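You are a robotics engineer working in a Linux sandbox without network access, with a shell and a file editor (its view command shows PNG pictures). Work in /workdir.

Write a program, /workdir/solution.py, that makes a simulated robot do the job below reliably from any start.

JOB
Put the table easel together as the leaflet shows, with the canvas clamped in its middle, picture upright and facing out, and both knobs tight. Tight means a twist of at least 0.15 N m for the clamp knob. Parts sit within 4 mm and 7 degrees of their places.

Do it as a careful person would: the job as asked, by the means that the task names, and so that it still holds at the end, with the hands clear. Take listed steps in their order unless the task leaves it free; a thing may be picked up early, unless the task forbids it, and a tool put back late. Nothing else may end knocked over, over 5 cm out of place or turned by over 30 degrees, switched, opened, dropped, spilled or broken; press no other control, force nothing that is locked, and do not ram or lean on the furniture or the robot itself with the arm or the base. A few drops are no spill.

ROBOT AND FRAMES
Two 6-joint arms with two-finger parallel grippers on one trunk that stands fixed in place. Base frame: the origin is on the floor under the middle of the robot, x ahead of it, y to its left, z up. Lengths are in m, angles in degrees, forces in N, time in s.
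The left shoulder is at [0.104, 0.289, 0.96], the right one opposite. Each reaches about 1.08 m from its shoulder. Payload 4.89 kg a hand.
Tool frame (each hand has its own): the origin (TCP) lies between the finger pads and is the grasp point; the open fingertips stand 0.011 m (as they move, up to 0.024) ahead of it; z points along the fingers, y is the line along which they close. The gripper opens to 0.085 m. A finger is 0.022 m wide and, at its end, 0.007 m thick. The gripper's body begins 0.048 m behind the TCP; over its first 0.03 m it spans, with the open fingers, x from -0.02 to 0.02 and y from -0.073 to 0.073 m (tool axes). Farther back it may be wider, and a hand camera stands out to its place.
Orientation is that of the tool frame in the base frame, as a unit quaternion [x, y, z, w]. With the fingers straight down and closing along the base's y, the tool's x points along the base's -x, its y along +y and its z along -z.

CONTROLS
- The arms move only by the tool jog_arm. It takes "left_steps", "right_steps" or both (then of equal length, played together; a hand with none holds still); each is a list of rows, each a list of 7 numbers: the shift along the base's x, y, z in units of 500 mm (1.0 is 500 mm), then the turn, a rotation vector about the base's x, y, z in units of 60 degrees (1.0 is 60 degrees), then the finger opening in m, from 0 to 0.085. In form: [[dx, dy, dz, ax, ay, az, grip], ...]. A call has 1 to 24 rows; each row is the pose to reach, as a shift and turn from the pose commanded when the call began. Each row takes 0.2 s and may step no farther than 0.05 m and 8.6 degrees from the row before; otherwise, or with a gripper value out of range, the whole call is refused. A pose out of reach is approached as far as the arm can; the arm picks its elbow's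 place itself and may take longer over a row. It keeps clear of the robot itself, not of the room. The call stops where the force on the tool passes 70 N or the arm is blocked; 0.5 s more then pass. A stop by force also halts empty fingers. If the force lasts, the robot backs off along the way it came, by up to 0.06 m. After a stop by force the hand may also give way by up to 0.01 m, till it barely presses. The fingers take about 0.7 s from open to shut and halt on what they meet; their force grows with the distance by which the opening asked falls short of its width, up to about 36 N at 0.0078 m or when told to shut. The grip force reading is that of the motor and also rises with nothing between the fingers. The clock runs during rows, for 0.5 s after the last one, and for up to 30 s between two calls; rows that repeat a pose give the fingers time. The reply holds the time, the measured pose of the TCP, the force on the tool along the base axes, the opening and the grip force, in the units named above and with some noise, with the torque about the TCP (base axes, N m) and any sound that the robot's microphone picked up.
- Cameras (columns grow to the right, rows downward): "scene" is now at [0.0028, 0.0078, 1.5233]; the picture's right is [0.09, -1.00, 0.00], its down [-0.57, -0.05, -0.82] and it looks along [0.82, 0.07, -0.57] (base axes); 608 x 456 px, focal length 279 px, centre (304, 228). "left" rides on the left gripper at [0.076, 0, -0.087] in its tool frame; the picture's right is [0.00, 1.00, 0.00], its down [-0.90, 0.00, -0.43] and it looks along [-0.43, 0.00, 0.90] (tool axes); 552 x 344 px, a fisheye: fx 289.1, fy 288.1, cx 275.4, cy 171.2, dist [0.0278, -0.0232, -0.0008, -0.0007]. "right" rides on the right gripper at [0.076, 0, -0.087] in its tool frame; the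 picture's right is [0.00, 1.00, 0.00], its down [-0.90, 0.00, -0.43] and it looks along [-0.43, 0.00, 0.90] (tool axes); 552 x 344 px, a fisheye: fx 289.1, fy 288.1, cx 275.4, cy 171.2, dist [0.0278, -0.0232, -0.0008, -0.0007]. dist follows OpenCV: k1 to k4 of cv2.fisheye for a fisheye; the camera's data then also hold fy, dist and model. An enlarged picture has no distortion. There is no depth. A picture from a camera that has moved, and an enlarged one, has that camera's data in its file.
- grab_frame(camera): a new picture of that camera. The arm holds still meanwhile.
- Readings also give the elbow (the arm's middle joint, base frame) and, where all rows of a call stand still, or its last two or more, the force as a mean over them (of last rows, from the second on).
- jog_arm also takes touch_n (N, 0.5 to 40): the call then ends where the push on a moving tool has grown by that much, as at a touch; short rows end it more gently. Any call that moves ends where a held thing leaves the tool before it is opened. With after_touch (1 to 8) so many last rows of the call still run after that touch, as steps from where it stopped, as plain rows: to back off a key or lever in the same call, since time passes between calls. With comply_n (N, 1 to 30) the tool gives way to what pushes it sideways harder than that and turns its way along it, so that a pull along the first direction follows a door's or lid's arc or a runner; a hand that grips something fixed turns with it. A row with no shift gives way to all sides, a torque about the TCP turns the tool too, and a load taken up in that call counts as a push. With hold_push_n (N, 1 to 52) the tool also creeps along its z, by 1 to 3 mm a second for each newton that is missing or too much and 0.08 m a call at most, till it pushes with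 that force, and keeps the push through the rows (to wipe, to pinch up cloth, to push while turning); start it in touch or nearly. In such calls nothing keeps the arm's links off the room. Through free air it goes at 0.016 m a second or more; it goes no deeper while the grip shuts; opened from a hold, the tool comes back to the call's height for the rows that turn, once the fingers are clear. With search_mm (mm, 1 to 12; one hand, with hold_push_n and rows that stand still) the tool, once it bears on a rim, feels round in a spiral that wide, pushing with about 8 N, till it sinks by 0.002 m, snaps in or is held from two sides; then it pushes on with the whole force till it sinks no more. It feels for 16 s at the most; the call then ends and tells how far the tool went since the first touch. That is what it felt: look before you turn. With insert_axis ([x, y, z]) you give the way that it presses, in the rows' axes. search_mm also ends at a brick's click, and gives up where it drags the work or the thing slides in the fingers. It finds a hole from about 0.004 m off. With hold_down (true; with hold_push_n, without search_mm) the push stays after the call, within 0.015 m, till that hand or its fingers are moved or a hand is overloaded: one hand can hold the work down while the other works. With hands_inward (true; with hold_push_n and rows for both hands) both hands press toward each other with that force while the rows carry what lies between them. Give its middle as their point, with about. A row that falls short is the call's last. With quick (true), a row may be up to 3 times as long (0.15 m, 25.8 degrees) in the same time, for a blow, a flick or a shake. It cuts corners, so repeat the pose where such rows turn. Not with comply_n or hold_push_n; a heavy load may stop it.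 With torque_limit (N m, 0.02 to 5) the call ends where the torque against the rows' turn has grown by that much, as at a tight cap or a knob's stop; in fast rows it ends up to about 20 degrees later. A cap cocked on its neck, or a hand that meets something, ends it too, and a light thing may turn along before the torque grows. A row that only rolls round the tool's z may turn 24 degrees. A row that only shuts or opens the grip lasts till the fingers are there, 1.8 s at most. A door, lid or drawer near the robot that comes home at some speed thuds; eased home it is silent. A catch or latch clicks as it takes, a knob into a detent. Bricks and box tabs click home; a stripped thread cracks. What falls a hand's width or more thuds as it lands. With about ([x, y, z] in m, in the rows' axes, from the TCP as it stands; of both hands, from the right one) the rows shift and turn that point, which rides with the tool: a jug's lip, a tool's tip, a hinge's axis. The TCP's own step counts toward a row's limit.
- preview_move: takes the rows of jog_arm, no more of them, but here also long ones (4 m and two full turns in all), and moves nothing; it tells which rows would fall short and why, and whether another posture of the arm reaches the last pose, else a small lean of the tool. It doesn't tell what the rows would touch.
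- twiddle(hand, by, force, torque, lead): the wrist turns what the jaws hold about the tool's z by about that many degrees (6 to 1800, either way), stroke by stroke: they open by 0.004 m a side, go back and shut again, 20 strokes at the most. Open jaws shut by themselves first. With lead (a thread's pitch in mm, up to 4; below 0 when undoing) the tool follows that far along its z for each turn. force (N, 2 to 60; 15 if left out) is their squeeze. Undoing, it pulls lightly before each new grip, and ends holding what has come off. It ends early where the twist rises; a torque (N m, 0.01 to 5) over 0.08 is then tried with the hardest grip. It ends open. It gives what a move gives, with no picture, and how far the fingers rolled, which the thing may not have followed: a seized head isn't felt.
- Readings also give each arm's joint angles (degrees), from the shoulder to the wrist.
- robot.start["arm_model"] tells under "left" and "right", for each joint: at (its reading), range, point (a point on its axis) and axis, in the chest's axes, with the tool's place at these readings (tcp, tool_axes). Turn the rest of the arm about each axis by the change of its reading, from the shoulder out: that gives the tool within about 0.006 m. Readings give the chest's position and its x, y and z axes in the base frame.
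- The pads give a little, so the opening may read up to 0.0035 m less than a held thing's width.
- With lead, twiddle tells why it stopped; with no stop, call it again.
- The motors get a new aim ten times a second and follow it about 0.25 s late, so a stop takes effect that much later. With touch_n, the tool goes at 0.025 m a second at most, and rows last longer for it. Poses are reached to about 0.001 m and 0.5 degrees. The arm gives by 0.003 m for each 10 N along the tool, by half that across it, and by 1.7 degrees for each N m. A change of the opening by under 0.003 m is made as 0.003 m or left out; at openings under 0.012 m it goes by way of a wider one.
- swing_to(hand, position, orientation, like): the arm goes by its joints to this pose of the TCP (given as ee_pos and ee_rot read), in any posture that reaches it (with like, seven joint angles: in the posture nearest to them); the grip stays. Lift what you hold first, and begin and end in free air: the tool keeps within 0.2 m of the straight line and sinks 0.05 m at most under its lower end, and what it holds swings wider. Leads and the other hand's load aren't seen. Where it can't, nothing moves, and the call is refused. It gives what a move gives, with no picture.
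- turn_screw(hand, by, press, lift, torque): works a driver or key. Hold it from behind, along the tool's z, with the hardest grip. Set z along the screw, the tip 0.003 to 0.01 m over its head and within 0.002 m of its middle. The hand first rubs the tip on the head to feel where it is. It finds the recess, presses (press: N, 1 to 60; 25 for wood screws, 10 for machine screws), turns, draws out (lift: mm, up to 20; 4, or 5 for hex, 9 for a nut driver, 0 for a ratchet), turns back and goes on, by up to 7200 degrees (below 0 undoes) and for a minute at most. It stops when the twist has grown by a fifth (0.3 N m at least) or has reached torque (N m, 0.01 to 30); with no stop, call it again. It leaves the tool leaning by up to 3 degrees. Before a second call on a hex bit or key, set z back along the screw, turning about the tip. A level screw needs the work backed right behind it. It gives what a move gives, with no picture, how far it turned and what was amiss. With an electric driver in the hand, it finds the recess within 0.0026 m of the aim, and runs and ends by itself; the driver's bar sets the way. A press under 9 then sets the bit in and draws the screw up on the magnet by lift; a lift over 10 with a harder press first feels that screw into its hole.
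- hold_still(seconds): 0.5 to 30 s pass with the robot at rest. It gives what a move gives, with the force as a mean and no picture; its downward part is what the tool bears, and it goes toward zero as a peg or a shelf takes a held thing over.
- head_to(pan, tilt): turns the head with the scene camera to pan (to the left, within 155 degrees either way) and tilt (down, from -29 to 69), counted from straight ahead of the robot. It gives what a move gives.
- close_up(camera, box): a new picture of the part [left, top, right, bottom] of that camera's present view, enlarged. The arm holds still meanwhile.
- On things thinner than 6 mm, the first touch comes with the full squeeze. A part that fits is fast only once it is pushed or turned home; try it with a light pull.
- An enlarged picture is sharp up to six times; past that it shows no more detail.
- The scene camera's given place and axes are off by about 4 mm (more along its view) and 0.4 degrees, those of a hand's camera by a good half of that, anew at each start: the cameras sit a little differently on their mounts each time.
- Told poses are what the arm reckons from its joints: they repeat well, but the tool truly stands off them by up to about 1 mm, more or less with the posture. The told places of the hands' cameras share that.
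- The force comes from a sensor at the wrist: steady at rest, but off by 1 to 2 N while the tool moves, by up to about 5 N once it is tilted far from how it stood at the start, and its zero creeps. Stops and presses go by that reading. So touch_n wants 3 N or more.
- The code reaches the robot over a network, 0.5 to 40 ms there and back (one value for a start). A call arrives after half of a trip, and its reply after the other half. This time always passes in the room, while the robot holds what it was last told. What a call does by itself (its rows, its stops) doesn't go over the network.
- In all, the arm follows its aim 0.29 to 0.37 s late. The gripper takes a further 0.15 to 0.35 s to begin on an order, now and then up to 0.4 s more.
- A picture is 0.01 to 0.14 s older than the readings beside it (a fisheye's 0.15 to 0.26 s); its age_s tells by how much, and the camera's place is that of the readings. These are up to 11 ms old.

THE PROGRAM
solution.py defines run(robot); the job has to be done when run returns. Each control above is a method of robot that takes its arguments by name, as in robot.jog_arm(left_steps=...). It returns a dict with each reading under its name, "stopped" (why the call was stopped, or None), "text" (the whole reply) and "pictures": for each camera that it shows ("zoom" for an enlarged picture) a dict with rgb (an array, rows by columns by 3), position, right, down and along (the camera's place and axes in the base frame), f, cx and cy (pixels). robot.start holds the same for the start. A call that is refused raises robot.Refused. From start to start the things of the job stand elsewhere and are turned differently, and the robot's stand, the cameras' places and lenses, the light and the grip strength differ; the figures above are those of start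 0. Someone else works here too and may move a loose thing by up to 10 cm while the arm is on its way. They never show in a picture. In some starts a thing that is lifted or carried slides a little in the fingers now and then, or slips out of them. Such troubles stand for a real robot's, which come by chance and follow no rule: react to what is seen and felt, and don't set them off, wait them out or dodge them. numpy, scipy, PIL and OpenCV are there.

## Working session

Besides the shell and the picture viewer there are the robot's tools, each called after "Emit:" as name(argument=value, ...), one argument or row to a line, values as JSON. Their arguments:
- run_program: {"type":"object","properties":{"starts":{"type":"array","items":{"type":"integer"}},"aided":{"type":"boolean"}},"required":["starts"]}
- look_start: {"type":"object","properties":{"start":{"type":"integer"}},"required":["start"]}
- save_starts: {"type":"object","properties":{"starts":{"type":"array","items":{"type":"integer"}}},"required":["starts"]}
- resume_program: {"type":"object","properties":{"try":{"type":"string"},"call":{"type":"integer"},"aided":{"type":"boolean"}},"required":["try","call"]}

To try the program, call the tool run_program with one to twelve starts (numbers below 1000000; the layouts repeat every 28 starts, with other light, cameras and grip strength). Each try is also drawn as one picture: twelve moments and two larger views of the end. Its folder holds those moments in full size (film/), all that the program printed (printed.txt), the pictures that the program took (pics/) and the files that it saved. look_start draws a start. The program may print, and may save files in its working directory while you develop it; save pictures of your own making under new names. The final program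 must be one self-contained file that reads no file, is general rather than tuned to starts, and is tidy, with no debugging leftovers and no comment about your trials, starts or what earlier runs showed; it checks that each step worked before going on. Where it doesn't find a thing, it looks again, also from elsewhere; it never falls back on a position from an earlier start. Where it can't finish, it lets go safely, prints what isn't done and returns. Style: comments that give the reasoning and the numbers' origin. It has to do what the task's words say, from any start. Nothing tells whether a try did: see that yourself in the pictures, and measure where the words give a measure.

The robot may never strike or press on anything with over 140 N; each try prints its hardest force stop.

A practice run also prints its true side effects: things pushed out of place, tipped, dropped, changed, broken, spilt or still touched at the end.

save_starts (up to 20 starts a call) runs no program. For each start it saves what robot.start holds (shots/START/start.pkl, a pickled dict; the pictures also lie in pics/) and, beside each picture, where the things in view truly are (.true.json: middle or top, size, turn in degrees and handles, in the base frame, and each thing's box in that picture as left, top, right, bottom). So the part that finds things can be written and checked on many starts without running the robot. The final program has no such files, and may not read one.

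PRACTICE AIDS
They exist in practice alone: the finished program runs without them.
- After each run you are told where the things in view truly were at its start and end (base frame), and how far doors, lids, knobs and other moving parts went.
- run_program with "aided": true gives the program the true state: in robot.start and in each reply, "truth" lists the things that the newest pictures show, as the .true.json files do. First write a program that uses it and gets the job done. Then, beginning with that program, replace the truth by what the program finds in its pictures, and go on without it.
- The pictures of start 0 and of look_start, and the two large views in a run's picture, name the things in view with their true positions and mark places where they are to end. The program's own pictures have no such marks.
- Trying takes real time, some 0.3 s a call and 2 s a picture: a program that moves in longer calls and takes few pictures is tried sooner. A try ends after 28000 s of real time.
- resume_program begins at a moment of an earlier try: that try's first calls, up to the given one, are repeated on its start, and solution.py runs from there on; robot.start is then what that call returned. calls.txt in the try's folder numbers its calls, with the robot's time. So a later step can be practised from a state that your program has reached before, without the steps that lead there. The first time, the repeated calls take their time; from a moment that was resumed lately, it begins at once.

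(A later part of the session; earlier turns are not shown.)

```bash
cd /workdir/dev; cat s5_rig.py s6_survey.py
```

```text
# ---------------------------------------------------------------------------
# The robot: moving clear of everything, and taking pictures
# ---------------------------------------------------------------------------

class Setback(Exception):
    """A step went wrong; it can be tried afresh."""


class Lost(Setback):
    """A part is no longer in the fingers."""


def in_order(costs, most):
    """Indices of the lowest finite costs."""
    return [i for i in np.argsort(costs)[:most] if np.isfinite(costs[i])]


class Rig:
    """The robot and what it knows of the things around it."""

    def __init__(self, robot):
        self.robot, self.reading = robot, robot.start
        self.lenses = robot.start["pictures"]
        self.aim = {hand: self.tool(hand) for hand in SIDE}
        self.opening = {hand: WIDE_OPEN for hand in SIDE}
        self.mount = {hand: inv(self.tool(hand)) @ camera_pose(self.lenses[hand]) for hand in SIDE}
        self.head = camera_pose(self.lenses["scene"])
        self.correction = {camera: np.eye(4) for camera in self.lenses}
        self.board, self.things = Thing(BOARD), []
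        self.random = np.random.default_rng(0)

    # -- readings --

    def tool(self, hand):
        axes = Rotation.from_quat(self.reading[hand + "_ee_rot"]).as_matrix()
        return pose(self.reading[hand + "_ee_pos"], axes)

    def joints(self, hand):
        return np.delete(self.reading[hand + "_joint angles"], 2)   # the third doesn't move

    def width(self, hand):
        return min(WIDE_OPEN, max(0, round(self.reading[hand + "_grip_width"], 3)))

    def force(self, hand):
        return np.array(self.reading[hand + "_force"])

    def held(self, hand):
        return next((thing for thing in self.things if thing.hand == hand), None)

    def seen(self):
        """All things whose place is known."""
        return [thing for thing in [self.board, *self.things] if thing.place is not None]

    # -- what is in the way --

    def solids(self, but=()):
        return Solids([(ROOM, self.board.place)]
                      + [(thing.kind.shape, thing.place) for thing in self.seen()
                         if not thing.hand and thing not in but])

    def body(self, hand, q=None, opening=None, load=True):
        """Balls round an arm with its hand and load, as it stands or at the joint angles q."""
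        tool, links = arm_at(hand, self.joints(hand) if q is None else q)
        tool = self.tool(hand) if q is None else tool
        balls = [links, placed_balls(tool, hand_balls(opening or self.width(hand)))]
        thing = self.held(hand)
        if thing and load:
            balls.append(placed_balls(tool @ inv(thing.grasp.tool), thing.kind.balls))
        return np.vstack(balls)

    def room_for(self, hand):
        """A function that tells how much room the arm has at given joint angles."""
        solids, other = self.solids(), self.body(OTHER[hand])

        def room(q):
            balls = self.body(hand, q)
            return min(solids.clearance(balls), ball_clearance(balls, other))
        return room

    # -- moving --

    def play(self, hand, poses, **options):
        """Sends tool poses as rows. Returns why the robot stopped, if it did."""
        for first in range(0, len(poses), 24):
            start, rows = self.aim[hand], poses[first:first + 24]
            steps = [[*((T - start)[:3, 3] / 0.5).tolist(), *(rotation_between(start, T) / 60).tolist(),
                      float(self.opening[hand])] for T in rows]
            self.aim[hand] = rows[-1]
            self.note(hand, self.robot.jog_arm(**{hand + "_steps": steps}, **options))
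            if self.reading["stopped"]:
                break
        return self.reading["stopped"]

    def note(self, hand, reading):
        self.reading = reading
        if reading["stopped"]:
            self.aim[hand] = self.tool(hand)
        for thing in self.things:
            if thing.hand:
                thing.place = self.tool(thing.hand) @ inv(thing.grasp.tool)
                # The pads give by up to 3.5 mm; fingers that close farther are empty.
                if self.width(thing.hand) < thing.grasp.pinch.width - 9 * MM:
                    thing.hand = None
                    raise Lost(thing)

    def line(self, hand, goal, pace=20, rest=2, **options):
        """Moves straight from the last aim, by so many mm a row, then rests for some rows."""
        distance, degrees = gap(self.aim[hand], goal)
        count = max(1, int(np.ceil(max(distance / (pace * MM), degrees / min(7, max(1, pace / 2))))))
        poses = [between(self.aim[hand], goal, (k + 1) / count) for k in range(count)]
        return self.play(hand, poses + [goal] * rest, **options)

    def glide(self, hand, goal, pace=20, **options):
        """A straight move that ends in free air, where the reading is the best aim to go on from."""
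        stopped = self.line(hand, goal, pace, **options)
        self.aim[hand] = self.tool(hand)
        return stopped

    def set_fingers(self, hand, opening):
        self.opening[hand] = min(opening, WIDE_OPEN)
        self.play(hand, [self.aim[hand]])

    def travel(self, hand, goal):
        """Goes to a pose along a way on which arm and load keep clear of everything."""
        start, end = self.joints(hand), solve_arm(hand, goal)
        if np.isnan(end).any():
            raise Setback(f"the {hand} arm can't reach a pose")
        way = self.plan(hand, start, end)
        pace = 30 if self.held(hand) else 42
        for a, b in zip(way, way[1:]):
            fine = [arm_at(hand, q)[0] for q in np.linspace(a, b, 9)]
            distance, degrees = np.max([gap(A, B) for A, B in zip(fine, fine[1:])], axis=0) * 8
            count = int(max(distance / (pace * MM), degrees / 7, np.abs(b - a).max() / 8)) + 1
            poses = [arm_at(hand, q)[0] for q in np.linspace(a, b, count + 1)[1:]]
            if b is end:
                poses[-1:] = [goal] * 3
            if self.play(hand, poses):
                raise Setback(f"the {hand} arm was stopped on its way")
        self.aim[hand] = self.tool(hand)
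        if gap(self.tool(hand), goal)[0] > 5 * MM:
            raise Setback(f"the {hand} arm fell short")

    def plan(self, hand, start, end):
        """Joint angles to pass through: straight if that is free, else by random stations."""
        room = self.room_for(hand)
        sweep = np.array([1, 1, 0.65, 0.35, 0.3, 0.2]) * np.radians(1)  # m a degree, at the most
        tight = [(q, min(room(q), 20 * MM) - 2 * MM) for q in (start, end)]

        def free(a, b):
            # 20 mm of room is wanted, since the arm cuts corners; near an end, what that end has.
            length, gone = np.abs(b - a) @ sweep + 1e-9, 0
            while gone < length:
                q = a + (b - a) * gone / length
                wanted = min(20 * MM, *(has + 0.08 * np.abs(q - at) @ sweep for at, has in tight))
                spare = room(q) - wanted
                if spare < 0:
                    return False
                gone += spare + 8 * MM
            return True

        def tightened(way):
            """Draws each station toward the line between its neighbours, as far as is free."""
            for k, share in itertools.product(range(1, len(way) - 1), (0.9, 0.6, 0.4, 0.3, 0.2)):
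                before, station, after = way[k - 1:k + 2]
                line = np.linspace(before, after, 11)
                nearest = line[(np.abs(line - station) @ sweep).argmin()]
                station = station + share * (nearest - station)
                if free(before, station) and free(station, after):
                    way[k] = station
            return way

        def stations():
            """First those that lead straight out of either end, then more and more remote ones."""
            for far, q in itertools.product((0.04, 0.08, 0.14), (start, end)):
                tool = arm_at(hand, q)[0]
                for way in (-tool[:3, 2], Z, -X, unit(Z - tool[:3, 2] - X)):
                    yield solve_arm(hand, moved(tool, way * far))
            for spread in np.linspace(5, 80, 700):
                off = self.random.normal(size=6) * spread * (0.6, 0.7, 1, 1.3, 1, 1.3)
                share = np.clip(self.random.uniform(-0.3, 1.3), 0, 1)
                yield np.clip(start + (end - start) * share + off, JOINT_LOW, JOINT_HIGH)

        if free(start, end):
            return [start, end]
        trees = [[start]], [[end]]
        for station in stations():
            if np.isnan(station).any() or room(station) < 21 * MM:
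                continue
            joined = []
            for tree in trees:
                near = sorted(tree, key=lambda way: np.abs(way[-1] - station) @ sweep + 0.1 * len(way))
                joined.append(next((way for way in near[:3] if free(way[-1], station)), None))
                if joined[-1]:
                    tree.append(joined[-1] + [station])
            if all(joined):
                return tightened(joined[0] + [station] + joined[1][::-1])
        raise Setback(f"no free way for the {hand} arm {room(start)} {room(end)}")

    def park(self, hand):
        """Fingers down, beside the robot and out of the head camera's view of the board."""
        self.travel(hand, frame((0.47, SIDE[hand] * 0.5, 1.08), -Z, Y))

    # -- looking --

    def camera_place(self, camera):
        return self.head if camera == "scene" else self.tool(camera) @ self.mount[camera]

    def snap(self, camera, points):
        """An enlarged picture of the part of the camera's view that holds these points."""
        lens = self.lenses[camera]
        local = apply(inv(self.camera_place(camera)), points)
        aside = np.hypot(local[:, 0], local[:, 1]) + 1e-9
        off_axis = np.minimum(np.arctan2(aside, local[:, 2]), 1.0)
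        radius = off_axis if lens.get("model") == "fisheye" else np.tan(off_axis)
        pixels = local[:, :2] * (lens["f"] * radius / aside)[:, None] + (lens["cx"], lens["cy"])
        size = np.array(lens["rgb"].shape[1::-1])
        half = np.maximum(np.ptp(pixels, axis=0) / 2 + 4, size / 12)    # six times at the most
        middle = np.clip((pixels.min(0) + pixels.max(0)) / 2, size / 12, size - size / 12)
        box = np.r_[np.maximum(middle - half, 0), np.minimum(middle + half, size)]
        reply = self.robot.close_up(camera=camera, box=[int(edge) for edge in box])
        balls = np.vstack([self.body(hand, load=False) for hand in SIDE])
        balls[:, 3] += 2 * MM
        return View(camera, reply["pictures"]["zoom"], self.correction[camera], balls)

    def watch(self, hand, points, direction, distances=(0.18, 0.22, 0.27, 0.33), roll=None, avoid=None):
        """Puts a hand's camera where it sees the points, looking about along direction."""
        count, middle = 4000, np.mean(points, axis=0)
        along = unit(unit(direction) + self.random.normal(size=(count, 3))
                     * self.random.uniform(0, 0.6, (count, 1)))
        right = unit(np.cross(along, self.random.normal(size=(count, 3))))
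        distance = self.random.choice(distances, count)
        cameras = np.tile(np.eye(4), (count, 1, 1))
        cameras[:, :3] = np.stack([right, np.cross(along, right), along,
                                   middle - along * distance[:, None]], -1)
        # The points are to show 8 degrees over the picture's middle, clear of the fingers.
        tools = cameras @ turn(X, -8) @ inv(self.mount[hand])
        q = solve_arm(hand, tools)
        costs = (strain(q) + 12 * (1 - along @ unit(direction)) + 3 * distance
                 + np.abs(np.nan_to_num(q) - self.joints(hand)).sum(1) / 600)
        if roll is not None:
            costs += 2 * (1 - right @ unit(roll))
        room, other = self.room_for(hand), self.body(OTHER[hand], load=False)
        choices = []
        for i in in_order(costs, count):
            if room(q[i]) > 20 * MM and (avoid is None
                                         or ball_clearance(self.body(hand, q[i]), avoid) > 20 * MM):
                shown = in_sight(cameras[i, :3, 3], points, self.seen(), other).mean()
                choices.append((costs[i] - 6 * shown, i))
                if len(choices) == 25:
                    break
        if not choices:
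            raise Setback(f"no place for the {hand} camera")
        self.travel(hand, tools[min(choices)[1]])


def cube(middle, mm):
    """The corners of a cube that reaches so far each way from middle."""
    return middle + np.array(list(itertools.product((-mm, mm), repeat=3))) * MM


# ---------------------------------------------------------------------------
# Finding the board and calibrating the cameras on it
# ---------------------------------------------------------------------------

def plan_view(view, centre, half_size, height, cell):
    """The picture laid on a level plane: colours on a grid of cells, rows along x."""
    xs, ys = (np.arange(-half, half, cell) + middle for half, middle in zip(half_size, centre))
    grid = np.stack([*np.meshgrid(xs, ys, indexing="ij"), np.full((len(xs), len(ys)), height)], -1)
    pixels, _ = view.project(grid)
    inside = ((pixels > 0) & (pixels < view.size - 1)).all(-1)
    return grid, view.sample(view.rgb, pixels), inside


def guess_board(view):
    """The board's pose, roughly, from the pattern of beech-coloured parts on it."""
    cell = 4 * MM
    grid, colours, inside = plan_view(view, (0.85, 0.2), (0.5, 0.8), BOARD_HEIGHT + 0.018, cell)
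    warmth = np.where(inside, np.log((colours[..., 0] + 8) / (colours[..., 2] + 8)), 0)
    spots = np.mgrid[-0.2:0.2:cell, -0.45:0.45:cell].transpose(1, 2, 0)
    wood = Solids([(BOARD.shape, shift())] + [(kind.shape, at) for kind, at in PRESENTED
                                              if kind is not CANVAS])
    flat = np.column_stack([spots.reshape(-1, 2), np.tile((0.01, 0), (spots[..., 0].size, 1))])
    pattern = (wood.distances(flat) < 0).reshape(spots.shape[:2]).astype(np.float32)
    matches = []
    for yaw in np.arange(-30, 30.1, 2):
        spin = cv2.getRotationMatrix2D((pattern.shape[1] / 2, pattern.shape[0] / 2), yaw, 1)
        scores = cv2.matchTemplate(warmth.astype(np.float32),
                                   cv2.warpAffine(pattern, spin, pattern.shape[::-1]),
                                   cv2.TM_CCOEFF_NORMED)
        row, column = np.unravel_index(scores.argmax(), scores.shape)
        matches.append((scores.max(), yaw, *(grid[row, column, :2] - spots[0, 0])))
    _, yaw, x, y = max(matches)
    return pose((x, y, BOARD_HEIGHT)) @ turn(Z, yaw)


def find_board(rig):
    """Sets the board and the parts in its holders, as the head camera sees them."""
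    parts = [Thing(kind) for kind, _ in PRESENTED]
    fixed = [rig.board, *parts]
    table = np.array(list(itertools.product((0.6, 1.1), (-0.3, 0.65), (BOARD_HEIGHT,))))
    for pan, tilt in ((10, 42), (-10, 35), (30, 50)):
        rig.reading = rig.robot.head_to(pan=pan, tilt=tilt)
        rig.reading = rig.robot.hold_still(seconds=0.5)
        rig.head = camera_pose(rig.robot.grab_frame(camera="scene")["pictures"]["scene"])
        view = rig.snap("scene", table)
        rig.board.place = guess_board(view)
        for part, (_, at) in zip(parts, PRESENTED):
            part.place = rig.board.place @ at
        fit([view], fixed, fixed, [Doubt(fixed, (8, 8, 4), (0.3, 0.3, 1.5), rig.board.place)])
        if support([view], parts[0], fixed)[0] > 0.4:
            rig.things = parts
            return
    raise Setback("the parts board wasn't found")


def calibrate(rig):
    """Finds how each camera really sits, and with that the true places of board and parts.

    A camera's offset turns with the hand while the board stays, so views from
    several sides and rolls tell the two apart.
    """
    board, fixed = rig.board, rig.seen()
    shots = {"left": [((-30, 290, 10), (0.5, 0, -1), Y), ((-20, 130, 20), (0.4, -0.8, -1), X),
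                      ((0, 0, 30), (1, -0.3, -0.7), -Z), ((0, 30, 30), (0.5, -0.3, -1), Y)],
             "right": [((0, -20, 30), (0.7, 1, -1), -X), ((-10, -20, 30), (1, 0.4, -0.7), Y),
                       ((50, -260, 30), (1, 0, -0.8), Z), ((50, -260, 30), (0.5, 0.2, -1), Y)]}
    views = {}
    for hand, wanted in shots.items():
        views[hand] = []
        for spot, direction, roll in wanted:
            spot = apply(board.place, np.array(spot) * MM)
            rig.watch(hand, cube(spot, 5), direction, (0.28, 0.31), roll)
            views[hand].append(rig.snap(hand, spot + (cube(0 * spot, 95) * (1, 1, 0.3))))
        rig.park(hand)
    views["scene"] = [rig.snap("scene", apply(board.place, cube(0 * Z, 1) * (150, 250, 30)))]
    every = sum(views.values(), [])
    mounts = {camera: Doubt(views[camera], *((5, 0.5) if camera == "scene" else (3, 0.3)))
              for camera in views}
    doubts = [Doubt(fixed, (6, 6, 4), (0.15, 0.15, 0.7), board.place), *mounts.values(),
              *(Doubt([view], 0.5, 0.04) for view in every)]
    for _ in range(2):
        fit(every, fixed, fixed, doubts)
    for camera, doubt in mounts.items():
        rig.correction[camera] = rig.correction[camera] @ doubt.motion()
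    return every
```

```bash
cd /workdir/dev; cat s7_handle.py s8_easel.py
```

```text
# ---------------------------------------------------------------------------
# Taking parts up and passing them from hand to hand
#
# The easel is too far away for a hand to come at it from above, so the flat
# parts must be held from the front, by faces on which they lie. The hands pass
# each part on until one has it in a grasp that suits its place.
# ---------------------------------------------------------------------------

PLAY = 14 * MM          # how much wider than a part the fingers open round it
STANDOFFS = (0, 0.012, 0.025, 0.04, 0.06)      # places on a hand's straight way in, m from the grasp
LIFT = 0.035            # frees any part from its holder
# Where a part is out of reach square on: degrees by which the hand may be turned and tipped.
# A standing canvas can tip by 9 degrees in its rack; a lying part can turn on the table.
SKEWS = {True: ([(0, 0)], [(0, -4), (0, 4)], [(0, -7), (0, 7)]),
         False: ([(0, 0)], [(-10, 0), (10, 0)], [(-20, 0), (20, 0)])}


class Grasp:
    """A pinch, and the tool's pose in the part's frame.

    With askew, the hand is put at that pose instead, wider open, and the closing
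    fingers turn the part into the grasp.
    """

    def __init__(self, pinch, tool, cost=0.0, askew=None):
        self.pinch, self.tool, self.cost = pinch, tool, cost
        self.entry = tool if askew is None else askew
        self.opening = round(min(WIDE_OPEN, pinch.width + (PLAY if askew is None else 3 * PLAY)), 3)

    def balls(self, standoffs=(0,), opening=None):
        """The open hand, in the part's frame."""
        return np.vstack([placed_balls(self.entry @ pose(-standoff * Z),
                                       hand_balls(opening or self.opening))
                          for standoff in standoffs])

    def turned(self, twin):
        """The same grasp on a part that is turned into itself."""
        return Grasp(self.pinch, twin @ self.tool, self.cost)


def grasp_at(pinch, spot, approach, closing, bite, cost=0.0):
    """The grasp whose fingertips reach bite mm past spot (mm), coming along approach."""
    tool = frame(np.array(spot) * MM, approach, closing)
    return Grasp(pinch, tool @ pose((bite * MM - fingertip(pinch.width)) * Z), cost)


@functools.lru_cache(maxsize=None)
def all_grasps(kind):
    """Grasps all over a kind of part, the surest first."""
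    grasps, reach = [], np.linalg.norm(kind.corners - kind.middle, axis=1).max()
    for pinch in kind.pinches:
        tip, half = fingertip(pinch.width), pinch.size / 2
        face = np.array(list(itertools.product(np.arange(-half[0] + MM, half[0], 2 * MM), (0,),
                                               np.arange(-half[1] + MM, half[1], 2 * MM))))
        inset = np.maximum(half - 7 * MM, 0)
        spots = [np.linspace(-h, h, 1 + 2 * round(h / (15 * MM))) if h > 7.5 * MM else (0,)
                 for h in inset]
        centre = apply(inv(pinch.at), kind.middle)
        for x, z, lean, bite in itertools.product(*spots, range(0, 360, 15), (4, 8, 13)):
            tool = pose((x, 0, z)) @ turn(Y, lean) @ pose((bite * MM - tip) * Z)
            local = apply(inv(tool), face)
            touched = face[(np.abs(local[:, 0]) < 11 * MM) & (local[:, 2] < tip)
                           & (local[:, 2] > tip - 36 * MM)]
            # A wide patch of contact near the part's middle holds it best against turning.
            patch = np.linalg.norm(touched - touched.mean(0), axis=1).mean()
            lever = np.hypot(*(touched.mean(0) - centre)[::2])
            depth = tip - apply(inv(tool), touched.mean(0))[2]
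            cost = (0.2 * reach + 0.5 * lever) / (4 * patch) + 4 * MM / depth
            for roll in (0, 180):
                grasp = Grasp(pinch, pinch.at @ tool @ turn(Z, roll), cost)
                shut = grasp.balls(opening=round(pinch.width, 4) + 4 * MM)
                if kind.solids.clearance(shut) > 1.5 * MM:
                    grasps.append(grasp)
    return sorted(grasps, key=lambda grasp: grasp.cost)


def side_by_side(one, other):
    """Whether two hands can hold a part at once, and each come from free air and go there."""
    if angle(one.tool[:3, 2], other.tool[:3, 2]) < 55:
        return False
    return all(ball_clearance(staying.balls(), going.balls([standoff])) > 3 * MM + 4 * standoff ** 2
               for standoff in STANDOFFS for staying, going in ((one, other), (other, one)))


def meeting(rig, part, grasps, count=6000):
    """Where to hold a part for both hands to have it by these grasps, or None.

    That is low over the front of the board, so that a part that slips stays on the table.
    """
    places = np.tile(np.eye(4), (count, 1, 1))
    places[:, :3, :3] = Rotation.random(count, random_state=rig.random).as_matrix()
    spots = rig.random.uniform((-0.11, -0.3, 0.09), (-0.02, 0.05, 0.22), (count, 3))
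    places[:, :3, 3] = apply(rig.board.place, spots) - places[:, :3, :3] @ part.kind.middle
    joints = {hand: solve_arm(hand, places @ grasp.tool) for hand, grasp in grasps.items()}
    costs = 10 * spots[:, 2] + (1 - places[:, 2, 2])
    for hand, grasp in grasps.items():
        costs += strain(joints[hand]) + strain(solve_arm(hand, places @ grasp.tool @ shift(z=-70)))
    solids = rig.solids(but=[part])
    for i in in_order(costs, 150):
        links = [arm_at(hand, joints[hand][i])[1] for hand in grasps]
        hands = [placed_balls(places[i], grasp.balls(STANDOFFS[::4])) for grasp in grasps.values()]
        if (solids.clearance(np.vstack([*links, *hands, placed_balls(places[i], part.kind.balls)]))
                > 25 * MM and ball_clearance(links[0], np.vstack([links[1], hands[1]])) > 25 * MM
                and ball_clearance(links[1], hands[0]) > 25 * MM):
            return places[i]
    return None


def relay(rig, part, hand, grasp, wanted, passes):
    """The first of so many passes that bring a held part into a wanted grasp: (grasp, place)."""
    taker = OTHER[hand]
    tries = 0
    for option in wanted[taker] if passes == 1 else all_grasps(part.kind)[:2500]:
        if not side_by_side(grasp, option):
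            continue
        if passes == 1 or relay(rig, part, taker, option, wanted, passes - 1):
            place = meeting(rig, part, {hand: grasp, taker: option})
            if place is not None:
                return option, place
        tries += 1
        if tries > (10 if passes == 1 else 150):
            break
    return None


def way_in(part, hand, grasp, solids):
    """Room that the hand has at a grasp on a lying part, and the direction to come in from."""
    tool = part.place @ grasp.entry
    for way in (unit(Z - share * tool[:3, 2]) for share in (0, 1, 100)):
        tools = [moved(tool, way * standoff) for standoff in STANDOFFS]
        joints = solve_arm(hand, np.array([*tools, moved(tool, LIFT * Z)]))
        if np.isnan(joints).any():
            continue
        coming = np.vstack([placed_balls(T, hand_balls(grasp.opening)) for T in tools])
        room = solids.clearance(np.vstack([coming, placed_balls(tool, hand_balls(grasp.pinch.width))]))
        if (room > 1.5 * MM and solids.clearance(arm_at(hand, joints[0])[1]) > 3 * MM
                and part.kind.solids.clearance(placed_balls(inv(part.place), coming)) > 1.5 * MM):
            return room, way
    return None


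def pick_options(rig, part, hand, grasps, skew, most):
    """The best of these grasps that the hand can take where the part lies: (cost, grasp, way).

    skew: by how many degrees the hand is turned about the vertical and tipped toward a pad,
    round the spot under the fingertips.
    """
    if not grasps:
        return []
    tools = part.place @ np.array([grasp.tool for grasp in grasps])
    pivots = tools[:, :3, 3] + 0.015 * tools[:, :3, 2]
    pivots[:, 2] = part.corners()[:, 2].min()
    spins = Rotation.from_rotvec(skew[0] * Z + skew[1] * np.cross(Z, tools[:, :3, 1]), degrees=True)
    tools[:, :3, :3] = spins.as_matrix() @ tools[:, :3, :3]
    tools[:, :3, 3] = pivots + spins.apply(tools[:, :3, 3] - pivots)
    costs = strain(solve_arm(hand, tools)) + [grasp.cost for grasp in grasps] + 0.5 * tools[:, 2, 2]
    # No finger can get under a part, and no hand can come up from below.
    costs[(np.abs(tools[:, 2, 1]) > 0.6) | (tools[:, 2, 2] > 0.05)] = np.inf
    solids, options = rig.solids(but=[part]), []
    for i in in_order(costs, 2500):
        grasp = Grasp(grasps[i].pinch, grasps[i].tool,
                      askew=inv(part.place) @ tools[i] if any(skew) else None)
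        if solids.clearance(placed_balls(part.place, grasp.balls())) > 1.5 * MM:
            found = way_in(part, hand, grasp, solids)
            if found:
                options.append((costs[i] + max(0, 1 - found[0] / (4 * MM)), grasp, found[1]))
                if len(options) == most:
                    break
    return sorted(options, key=lambda option: option[0])


def choose_pick(rig, part, wanted):
    """Hand, grasp and way in for taking the part up, with as few passes to follow as can be."""
    standing = np.ptp(part.corners()[:, 2]) > 0.1
    for skews in SKEWS[standing]:
        direct = [(*option, hand) for hand in SIDE for skew in skews
                  for option in pick_options(rig, part, hand, wanted[hand], skew, 5)]
        if direct:
            return min(direct, key=lambda option: option[0])[1:]
        options = {hand: sorted((option for skew in skews for option in
                                 pick_options(rig, part, hand, all_grasps(part.kind), skew, 40)),
                                key=lambda option: option[0]) for hand in SIDE}
        for passes, hand in itertools.product((1, 2, 3), SIDE):
            if wanted[OTHER[hand] if passes % 2 else hand]:
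                for _, grasp, way in options[hand][:40 if passes == 1 else 4]:
                    if relay(rig, part, hand, Grasp(grasp.pinch, grasp.tool), wanted, passes):
                        return grasp, way, hand
    raise Setback(f"no grasp for the {part.kind.name}")


def take(rig, hand, part, grasp):
    """Shuts the fingers on the part and checks by their opening that they have it."""
    rig.set_fingers(hand, 0)
    if not -4.5 * MM < rig.width(hand) - grasp.pinch.width < 6 * MM:
        rig.set_fingers(hand, grasp.opening)
        return False
    # The pads square the part up and centre it; only its place along them is as it was seen.
    error = inv(grasp.entry) @ inv(part.place) @ rig.tool(hand)
    slide = pose(error[:3, 3] * (1, 0, 1)) @ turn(Y, rotation_between(np.eye(4), error)[1])
    part.hand, part.grasp = hand, Grasp(grasp.pinch, grasp.tool @ slide)
    return True


def see_lying(rig, hand, part, near, mm):
    """Fits a part that lies on the table to a picture from the hand. False if it isn't there."""
    corners = part.corners()
    view = rig.snap(hand, np.clip(np.vstack([corners + 0.012, corners - 0.012]),
                                  near - 0.11, near + 0.11))
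    before = part.place
    reach = np.linalg.norm(part.kind.corners - part.kind.middle, axis=1).max()
    fit([view], [part], rig.seen(), [Doubt([part], (mm, mm, 0.7), (0.5, 0.5, mm * MM / reach * 40))])
    share, count = support([view], part, rig.seen())
    if share < 0.45 or count < 20:
        part.place = before
        return False
    return True


def pick_up(rig, part, wanted):
    grasp, way, hand = choose_pick(rig, part, wanted)
    above = moved(part.place @ grasp.entry, way * STANDOFFS[-1])
    make_way(rig, hand, above)
    rig.set_fingers(hand, grasp.opening)
    rig.travel(hand, above)
    if not see_lying(rig, hand, part, (part.place @ grasp.entry)[:3, 3], 3):
        raise Lost(part)
    rig.glide(hand, moved(part.place @ grasp.entry, way * STANDOFFS[2]))
    if rig.glide(hand, part.place @ grasp.entry, 3, touch_n=5) or not take(rig, hand, part, grasp):
        rig.glide(hand, moved(rig.tool(hand), way * STANDOFFS[-1]))
        raise Lost(part)
    rig.glide(hand, moved(rig.tool(hand), LIFT * Z), 5)


def make_way(rig, hand, tool):
    """Parks the other arm if it stands near where this one is or is to go."""
    both = np.vstack([rig.body(hand), rig.body(hand, solve_arm(hand, tool))])
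    if ball_clearance(both, rig.body(OTHER[hand])) < 0.06:
        rig.park(OTHER[hand])


def held_doubt(rig, part, mm, degrees):
    """A held part can slide along the pads and turn between them, and hardly otherwise."""
    pads = rig.tool(part.hand) @ pose((fingertip(part.grasp.pinch.width) - 10 * MM) * Z)
    return Doubt([part], (mm, 0.7, mm), (0.7, degrees, 0.7), pads)


def see_held(rig, part, views, mates=(), doubts=()):
    """Fits a held part, and the things that it is to meet, to the views."""
    things, world = [part, *mates], rig.seen()
    start = [(member, member.place) for member in things + views]
    results = []
    for mm, degrees in ((2, 2), (7, 9)):
        for member, place in start:
            member.place = place
        for doubt in doubts:
            doubt.step = np.zeros(6)
        fit(views, things, world, [*doubts[:1], held_doubt(rig, part, mm, degrees), *doubts[1:]])
        results.append((support(views, part, world)[0], [member.place for member, _ in start]))
        if results[-1][0] > 0.7:
            break
    share, places = max(results, key=lambda result: result[0])
    for (member, _), place in zip(start, places):
        member.place = place
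    part.grasp = Grasp(part.grasp.pinch, inv(part.place) @ rig.tool(part.hand))
    return share


def hand_over(rig, part, grasp, place):
    giver, taker = part.hand, OTHER[part.hand]
    make_way(rig, giver, place @ part.grasp.tool)
    rig.travel(giver, place @ part.grasp.tool)
    rig.set_fingers(taker, grasp.opening)
    rig.travel(taker, part.place @ grasp.tool @ pose(-STANDOFFS[-1] * Z))
    views = [rig.snap(hand, np.vstack([part.corners(), cube(part.middle(), 25)]))
             for hand in (taker, giver)]
    see_held(rig, part, views, doubts=[Doubt(views[1:], 0.5, 0.1)])
    rig.glide(taker, part.place @ grasp.tool @ pose(-STANDOFFS[-1] * Z), rest=0)
    given = part.grasp
    if rig.glide(taker, part.place @ grasp.tool, 3, touch_n=5) or not take(rig, taker, part, grasp):
        rig.glide(taker, rig.tool(taker) @ pose(-STANDOFFS[-1] * Z))
        raise Setback(f"the {taker} hand didn't get the {part.kind.name}")
    rig.set_fingers(giver, given.opening)
    rig.glide(giver, rig.aim[giver] @ pose(-STANDOFFS[-1] * Z), 10)


def suits(grasp, wanted):
    """Whether a grasp is near enough to one of those wanted."""
    gaps = (gap(grasp.tool, other.tool) for other in wanted)
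    return any(distance < 6 * MM and degrees < 9 for distance, degrees in gaps)


def fetch(rig, part, wanted):
    """Brings the part into one of the grasps that are wanted for either hand."""
    if not part.hand:
        pick_up(rig, part, wanted)
    for _ in range(5):
        if suits(part.grasp, wanted[part.hand]):
            return
        steps = (relay(rig, part, part.hand, part.grasp, wanted, passes) for passes in (1, 2, 3)
                 if wanted[OTHER[part.hand] if passes % 2 else part.hand])
        step = next(filter(None, steps), None)
        if step:
            hand_over(rig, part, *step)
    raise Setback(f"the {part.kind.name} can't be brought into a useful grasp")


# ---------------------------------------------------------------------------
# Putting the parts in their places
# ---------------------------------------------------------------------------

LET_GO = 8 * MM         # how much wider than a seated part the fingers open to leave it


class Seat:
    """Where a part belongs. It gets there along its own z axis, from above.

    place: gives the part's pose when it is home; mates: the things that it meets on its way;
    rim: how far above home (mm) it first can catch on them; looks: the heights at which it is
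    lined up by sight; spots: the points of it (mm) that those pictures are to show, seen about
    along sight; slant: how far it keeps to the front for each mm above the rim; push: the force
    (N) that the easel bears on the way in.
    """

    def __init__(self, part, place, mates, grasps, rim, looks, spots, sight, push=8, slant=0,
                 offset=np.eye(4)):
        self.part, self.place, self.mates, self.grasps = part, place, mates, grasps
        self.rim, self.looks, self.spots, self.sight = rim, looks, np.array(spots) * MM, sight
        self.push, self.slant, self.offset = push, slant, offset

    def at(self, height):
        return self.place() @ self.offset @ shift(-self.slant * max(0, height - self.rim - 3), 0, height)

    def height(self):
        """How far the part is above home, in mm."""
        return (inv(self.at(0)) @ self.part.place)[2, 3] / MM


def usable(rig, seat):
    """For each hand the grasps with which it can bring the part home and leave it."""
    solids, wanted = rig.solids(but=[seat.part]), {hand: [] for hand in SIDE}
    for hand, grasp, roll in itertools.product(SIDE, seat.grasps, (0, 180)):
        tool = grasp.tool @ turn(Z, roll)
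        tools = np.array([seat.at(0) @ tool, seat.at(0) @ tool @ shift(z=-40),
                          seat.at(seat.rim) @ tool, seat.at(seat.looks[0] + 12) @ tool])
        joints = solve_arm(hand, tools)
        if np.isnan(joints).any():
            continue
        fingers = hand_balls(round(grasp.pinch.width + LET_GO, 3))
        finger_room = min(solids.clearance(placed_balls(T, fingers)) for T in tools)
        arm_room = min(solids.clearance(arm_at(hand, q)[1]) for q in joints)
        if finger_room > 0.5 * MM and arm_room > 2 * MM:
            cost = grasp.cost + strain(joints).max() + max(0, 1 - arm_room / (20 * MM))
            wanted[hand] += [Grasp(grasp.pinch, twin @ tool, cost) for twin in seat.part.kind.twins]
    return {hand: sorted(grasps, key=lambda grasp: grasp.cost) for hand, grasps in wanted.items()}


def turn_to_suit(rig, seat):
    """Of the turns that leave the held part the same, takes the one its grasp was chosen for."""
    part = seat.part
    tools = [grasp.tool @ turn(Z, roll) for grasp in seat.grasps for roll in (0, 180)]
    tools = [tool for tool in tools if not np.isnan(solve_arm(part.hand, seat.at(0) @ tool)).any()]

    def miss(twin):
        return min(gap(twin @ part.grasp.tool, tool)[1] for tool in tools)
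    part.grasp = part.grasp.turned(min(part.kind.twins, key=miss))
    part.place = rig.tool(part.hand) @ inv(part.grasp.tool)


def play_in_socket(upright):
    """An upright has a quarter of a millimetre of play each way in its 40 mm deep socket."""
    return Doubt([upright], 0.25, (0.4, 0.4, 0.8), upright.place @ shift(z=SOCKET_DEPTH / 2))


def look_at_joint(rig, seat):
    """Finds the held part and its mates in the same pictures, so that camera errors cancel."""
    part = seat.part
    points = np.vstack([cube(spot, 22) for height in (seat.rim, seat.height())
                        for spot in apply(seat.at(height), seat.spots)])
    views = [rig.snap(camera, points) for camera in (OTHER[part.hand], part.hand, "scene")]
    doubts = [Doubt(views[:1], 1, 0.1), Doubt(views[1:2], 0.5, 0.1), Doubt(views[2:], 0.5, 0.05)]
    doubts += [play_in_socket(mate) for mate in seat.mates if mate.kind is UPRIGHT]
    if see_held(rig, part, views, seat.mates, doubts) < 0.5:
        raise Setback(f"the {part.kind.name} isn't seen in the fingers")


def carry(rig, part, place, pace=4, **options):
    """Moves a held part straight to a pose, allowing for how the tool stands off its aim."""
    return rig.line(part.hand, place @ inv(part.place) @ rig.aim[part.hand], pace, **options)


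def line_up(rig, seat):
    part, hand = seat.part, seat.part.hand
    turn_to_suit(rig, seat)
    above = seat.at(seat.looks[0] + 12) @ part.grasp.tool
    make_way(rig, hand, above)
    rig.travel(hand, above)
    for height in seat.looks:
        if carry(rig, part, seat.at(height), touch_n=6):
            raise Setback(f"the {part.kind.name} met something on its way")
        if height == seat.looks[0]:
            spots = np.vstack([apply(seat.at(h), seat.spots) for h in (seat.rim + 1, height)])
            home = solve_arm(hand, seat.at(0) @ part.grasp.tool)
            rig.watch(OTHER[hand], spots, seat.sight, avoid=rig.body(hand, home))
        for _ in range(3):
            look_at_joint(rig, seat)
            distance, degrees = gap(part.place, seat.at(height))
            carry(rig, part, seat.at(height))
            if distance < 4 * MM and degrees < 3:
                break


def feel_in(rig, seat, force):
    """From the rim, lets the hand feel round for the way in."""
    hand = seat.part.hand
    rig.play(hand, [rig.aim[hand]] * 4, hold_push_n=force, search_mm=3,
             insert_axis=(-seat.at(0)[:3, 2]).tolist())
    rig.aim[hand] = rig.tool(hand)


def lower(rig, seat):
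    part = seat.part
    carry(rig, part, seat.at(seat.rim + 3), 3, touch_n=4, rest=1)
    if slide(rig, seat, min(8, seat.height() - 1), 0.7, 3.5):
        if seat.push >= 8:
            feel_in(rig, seat, 8)
        if seat.height() > seat.rim - 3:
            raise Setback(f"the {part.kind.name} didn't go in")
    if seat.height() > 6:
        slide(rig, seat, seat.height() - 4, 5 if seat.push >= 8 else 1.5, seat.push)
    slide(rig, seat, seat.height() + 4, 0.7, min(5, seat.push))
    if abs(seat.height()) > 3:
        raise Setback(f"the {part.kind.name} isn't home")


def slide(rig, seat, mm, pace, force):
    hand = seat.part.hand
    return rig.line(hand, moved(rig.aim[hand], -seat.at(0)[:3, 2] * mm * MM), pace, touch_n=force)


def let_go(rig, part):
    hand, part.hand = part.hand, None
    rig.set_fingers(hand, part.grasp.pinch.width + LET_GO)
    rig.glide(hand, rig.aim[hand] @ shift(z=-40), 8)


def put_in(rig, seat):
    fetch(rig, seat.part, usable(rig, seat))
    line_up(rig, seat)
    lower(rig, seat)
    let_go(rig, seat.part)
    seat.part.place, seat.part.fitted = seat.place(), True


def leaning(degrees, yaw=0):
    """The direction toward the easel's back, tipped down and then turned to the left."""
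    return (turn(Z, yaw) @ turn(Y, degrees))[:3, 0]


def seats(rig):
    """The leaflet's steps 2 to 9. Its step 1, the base, lies ready between its cleats."""
    uprights, pegs, knobs = ([t for t in rig.things if t.kind is kind] for kind in (UPRIGHT, PEG, KNOB))
    base, ledge, canvas, clamp, rail, cup = (next(t for t in rig.things if t.kind is kind)
                                             for kind in (BASE, LEDGE, CANVAS, CLAMP, RAIL, CUP))
    both = [(0, -SPAN, 0), (0, SPAN, 0)]

    def across(height):
        """Midway between the uprights, so high above their feet."""
        right, left = (upright.place @ shift(z=height) for upright in uprights)
        return frame((right + left)[:3, 3] / 2, (right + left)[:3, 2], (left - right)[:3, 3])

    def from_front(pinch, bite):
        """Grasps by a bar's thickness, in its middle."""
        spot = pinch.at[:3, 3] / MM - (pinch.size[0] / 2 / MM, 0, 0)
        return [grasp_at(pinch, spot, X, Z, bite)]

    for upright, y in zip(uprights, (-SPAN, SPAN)):
        yield Seat(upright, lambda y=y: base.place @ BLOCK @ shift(0, y, -SOCKET_DEPTH), [base],
                   [grasp_at(UPRIGHT.pinches[0], (0, 0, 115), leaning(lean), Y, 9, lean / 50)
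                    for lean in (15, 25)],
                   SOCKET_DEPTH, [SOCKET_DEPTH + 13], [(0, 0, 0)], (0.6, 0.6, -0.55))
    for peg, upright in zip(pegs, uprights):
        yield Seat(peg, lambda upright=upright: upright.place @ shift(-6.9, 0, PEG_HOLE) @ ALONG_HOLE,
                   [upright, base],
                   [grasp_at(PEG.pinches[0], (0, 0, 12), leaning(90 + lean), Y, 5, lean / 50)
                    for lean in (15, 25, 35)],
                   PEG_PIN, [PEG_PIN + 8], [(0, 0, -PEG_PIN), (0, 0, 0)], (0.45, 0.8, -0.4), push=3.5)
    ledge_height, from_side = PEG_HOLE + 7, (0.6, 0.75, -0.25)
    rim = UPRIGHT_LENGTH - ledge_height
    yield Seat(ledge, lambda: across(ledge_height), uprights, from_front(LEDGE.pinches[1], 16),
               rim, [rim + 36, rim + 11], both, from_side)
    # Beside an upright, 14 mm of the canvas are free for the fingers. Where the arms don't reach
    # that far back, the canvas is stood on the ledge more upright and settles back by itself.
    by_edge = [grasp_at(CANVAS.pinches[0], (0, 80 * side, z), leaning(lean, -90 * side), X, bite, cost)
               for side in (1, -1) for z, cost in ((65, 0), (40, 0.2))
               for lean, bite in ((20, 9), (35, 7), (50, 5))]
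    for tilt in (0, 5, 10):
        seat = Seat(canvas, lambda: ledge.place @ shift(-15.3, 0, BAR), [ledge, *uprights], by_edge,
                    7, [7 + 15], [(0, -80, 0), (0, 80, 0), (0, 0, 60)], (0.9, 0.3, -0.4), slant=1,
                    offset=shift(-8) @ turn(Y, -tilt) @ shift(8))
        if any(grasp.cost < 0.6 for grasp in usable(rig, seat)["left"]):
            break
    yield seat
    clamp_height = ledge_height + BAR + CANVAS_HEIGHT
    rim = UPRIGHT_LENGTH - clamp_height
    yield Seat(clamp, lambda: across(clamp_height), uprights, from_front(CLAMP.pinches[1], 8),
               rim, [rim + 36, rim + 11], both, from_side)
    rim = STUD_END - UPRIGHT_LENGTH
    yield Seat(rail, lambda: across(UPRIGHT_LENGTH), uprights, from_front(RAIL.pinches[1], 18),
               rim, [rim + 10], both, from_side)
    for knob, upright in zip(knobs, uprights):
        yield Seat(knob, lambda upright=upright: upright.place @ shift(z=UPRIGHT_LENGTH + RAIL_THICKNESS),
                   [upright, rail],
                   [grasp_at(KNOB.pinches[0], (0, 0, 15), leaning(lean), Y, 8, lean / 100)
                    .turned(turn(Z, yaw)) for lean in (15, 35, 50) for yaw in (0,)],
                   rim - RAIL_THICKNESS, [rim - RAIL_THICKNESS + 10], [(0, 0, 0)], (0.45, 0.85, 0))
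    yield Seat(cup, lambda: base.place @ CUP_RECESS @ shift(z=-RECESS_DEPTH), [base],
               [grasp_at(CUP.pinches[0], (0, 0, 28), leaning(lean), Y, 8, (90 - lean) / 100)
                for lean in (90, 70, 50, 35)],
               RECESS_DEPTH, [RECESS_DEPTH + 12], [(0, 0, 0)], (0.5, 0.7, -0.5))
```

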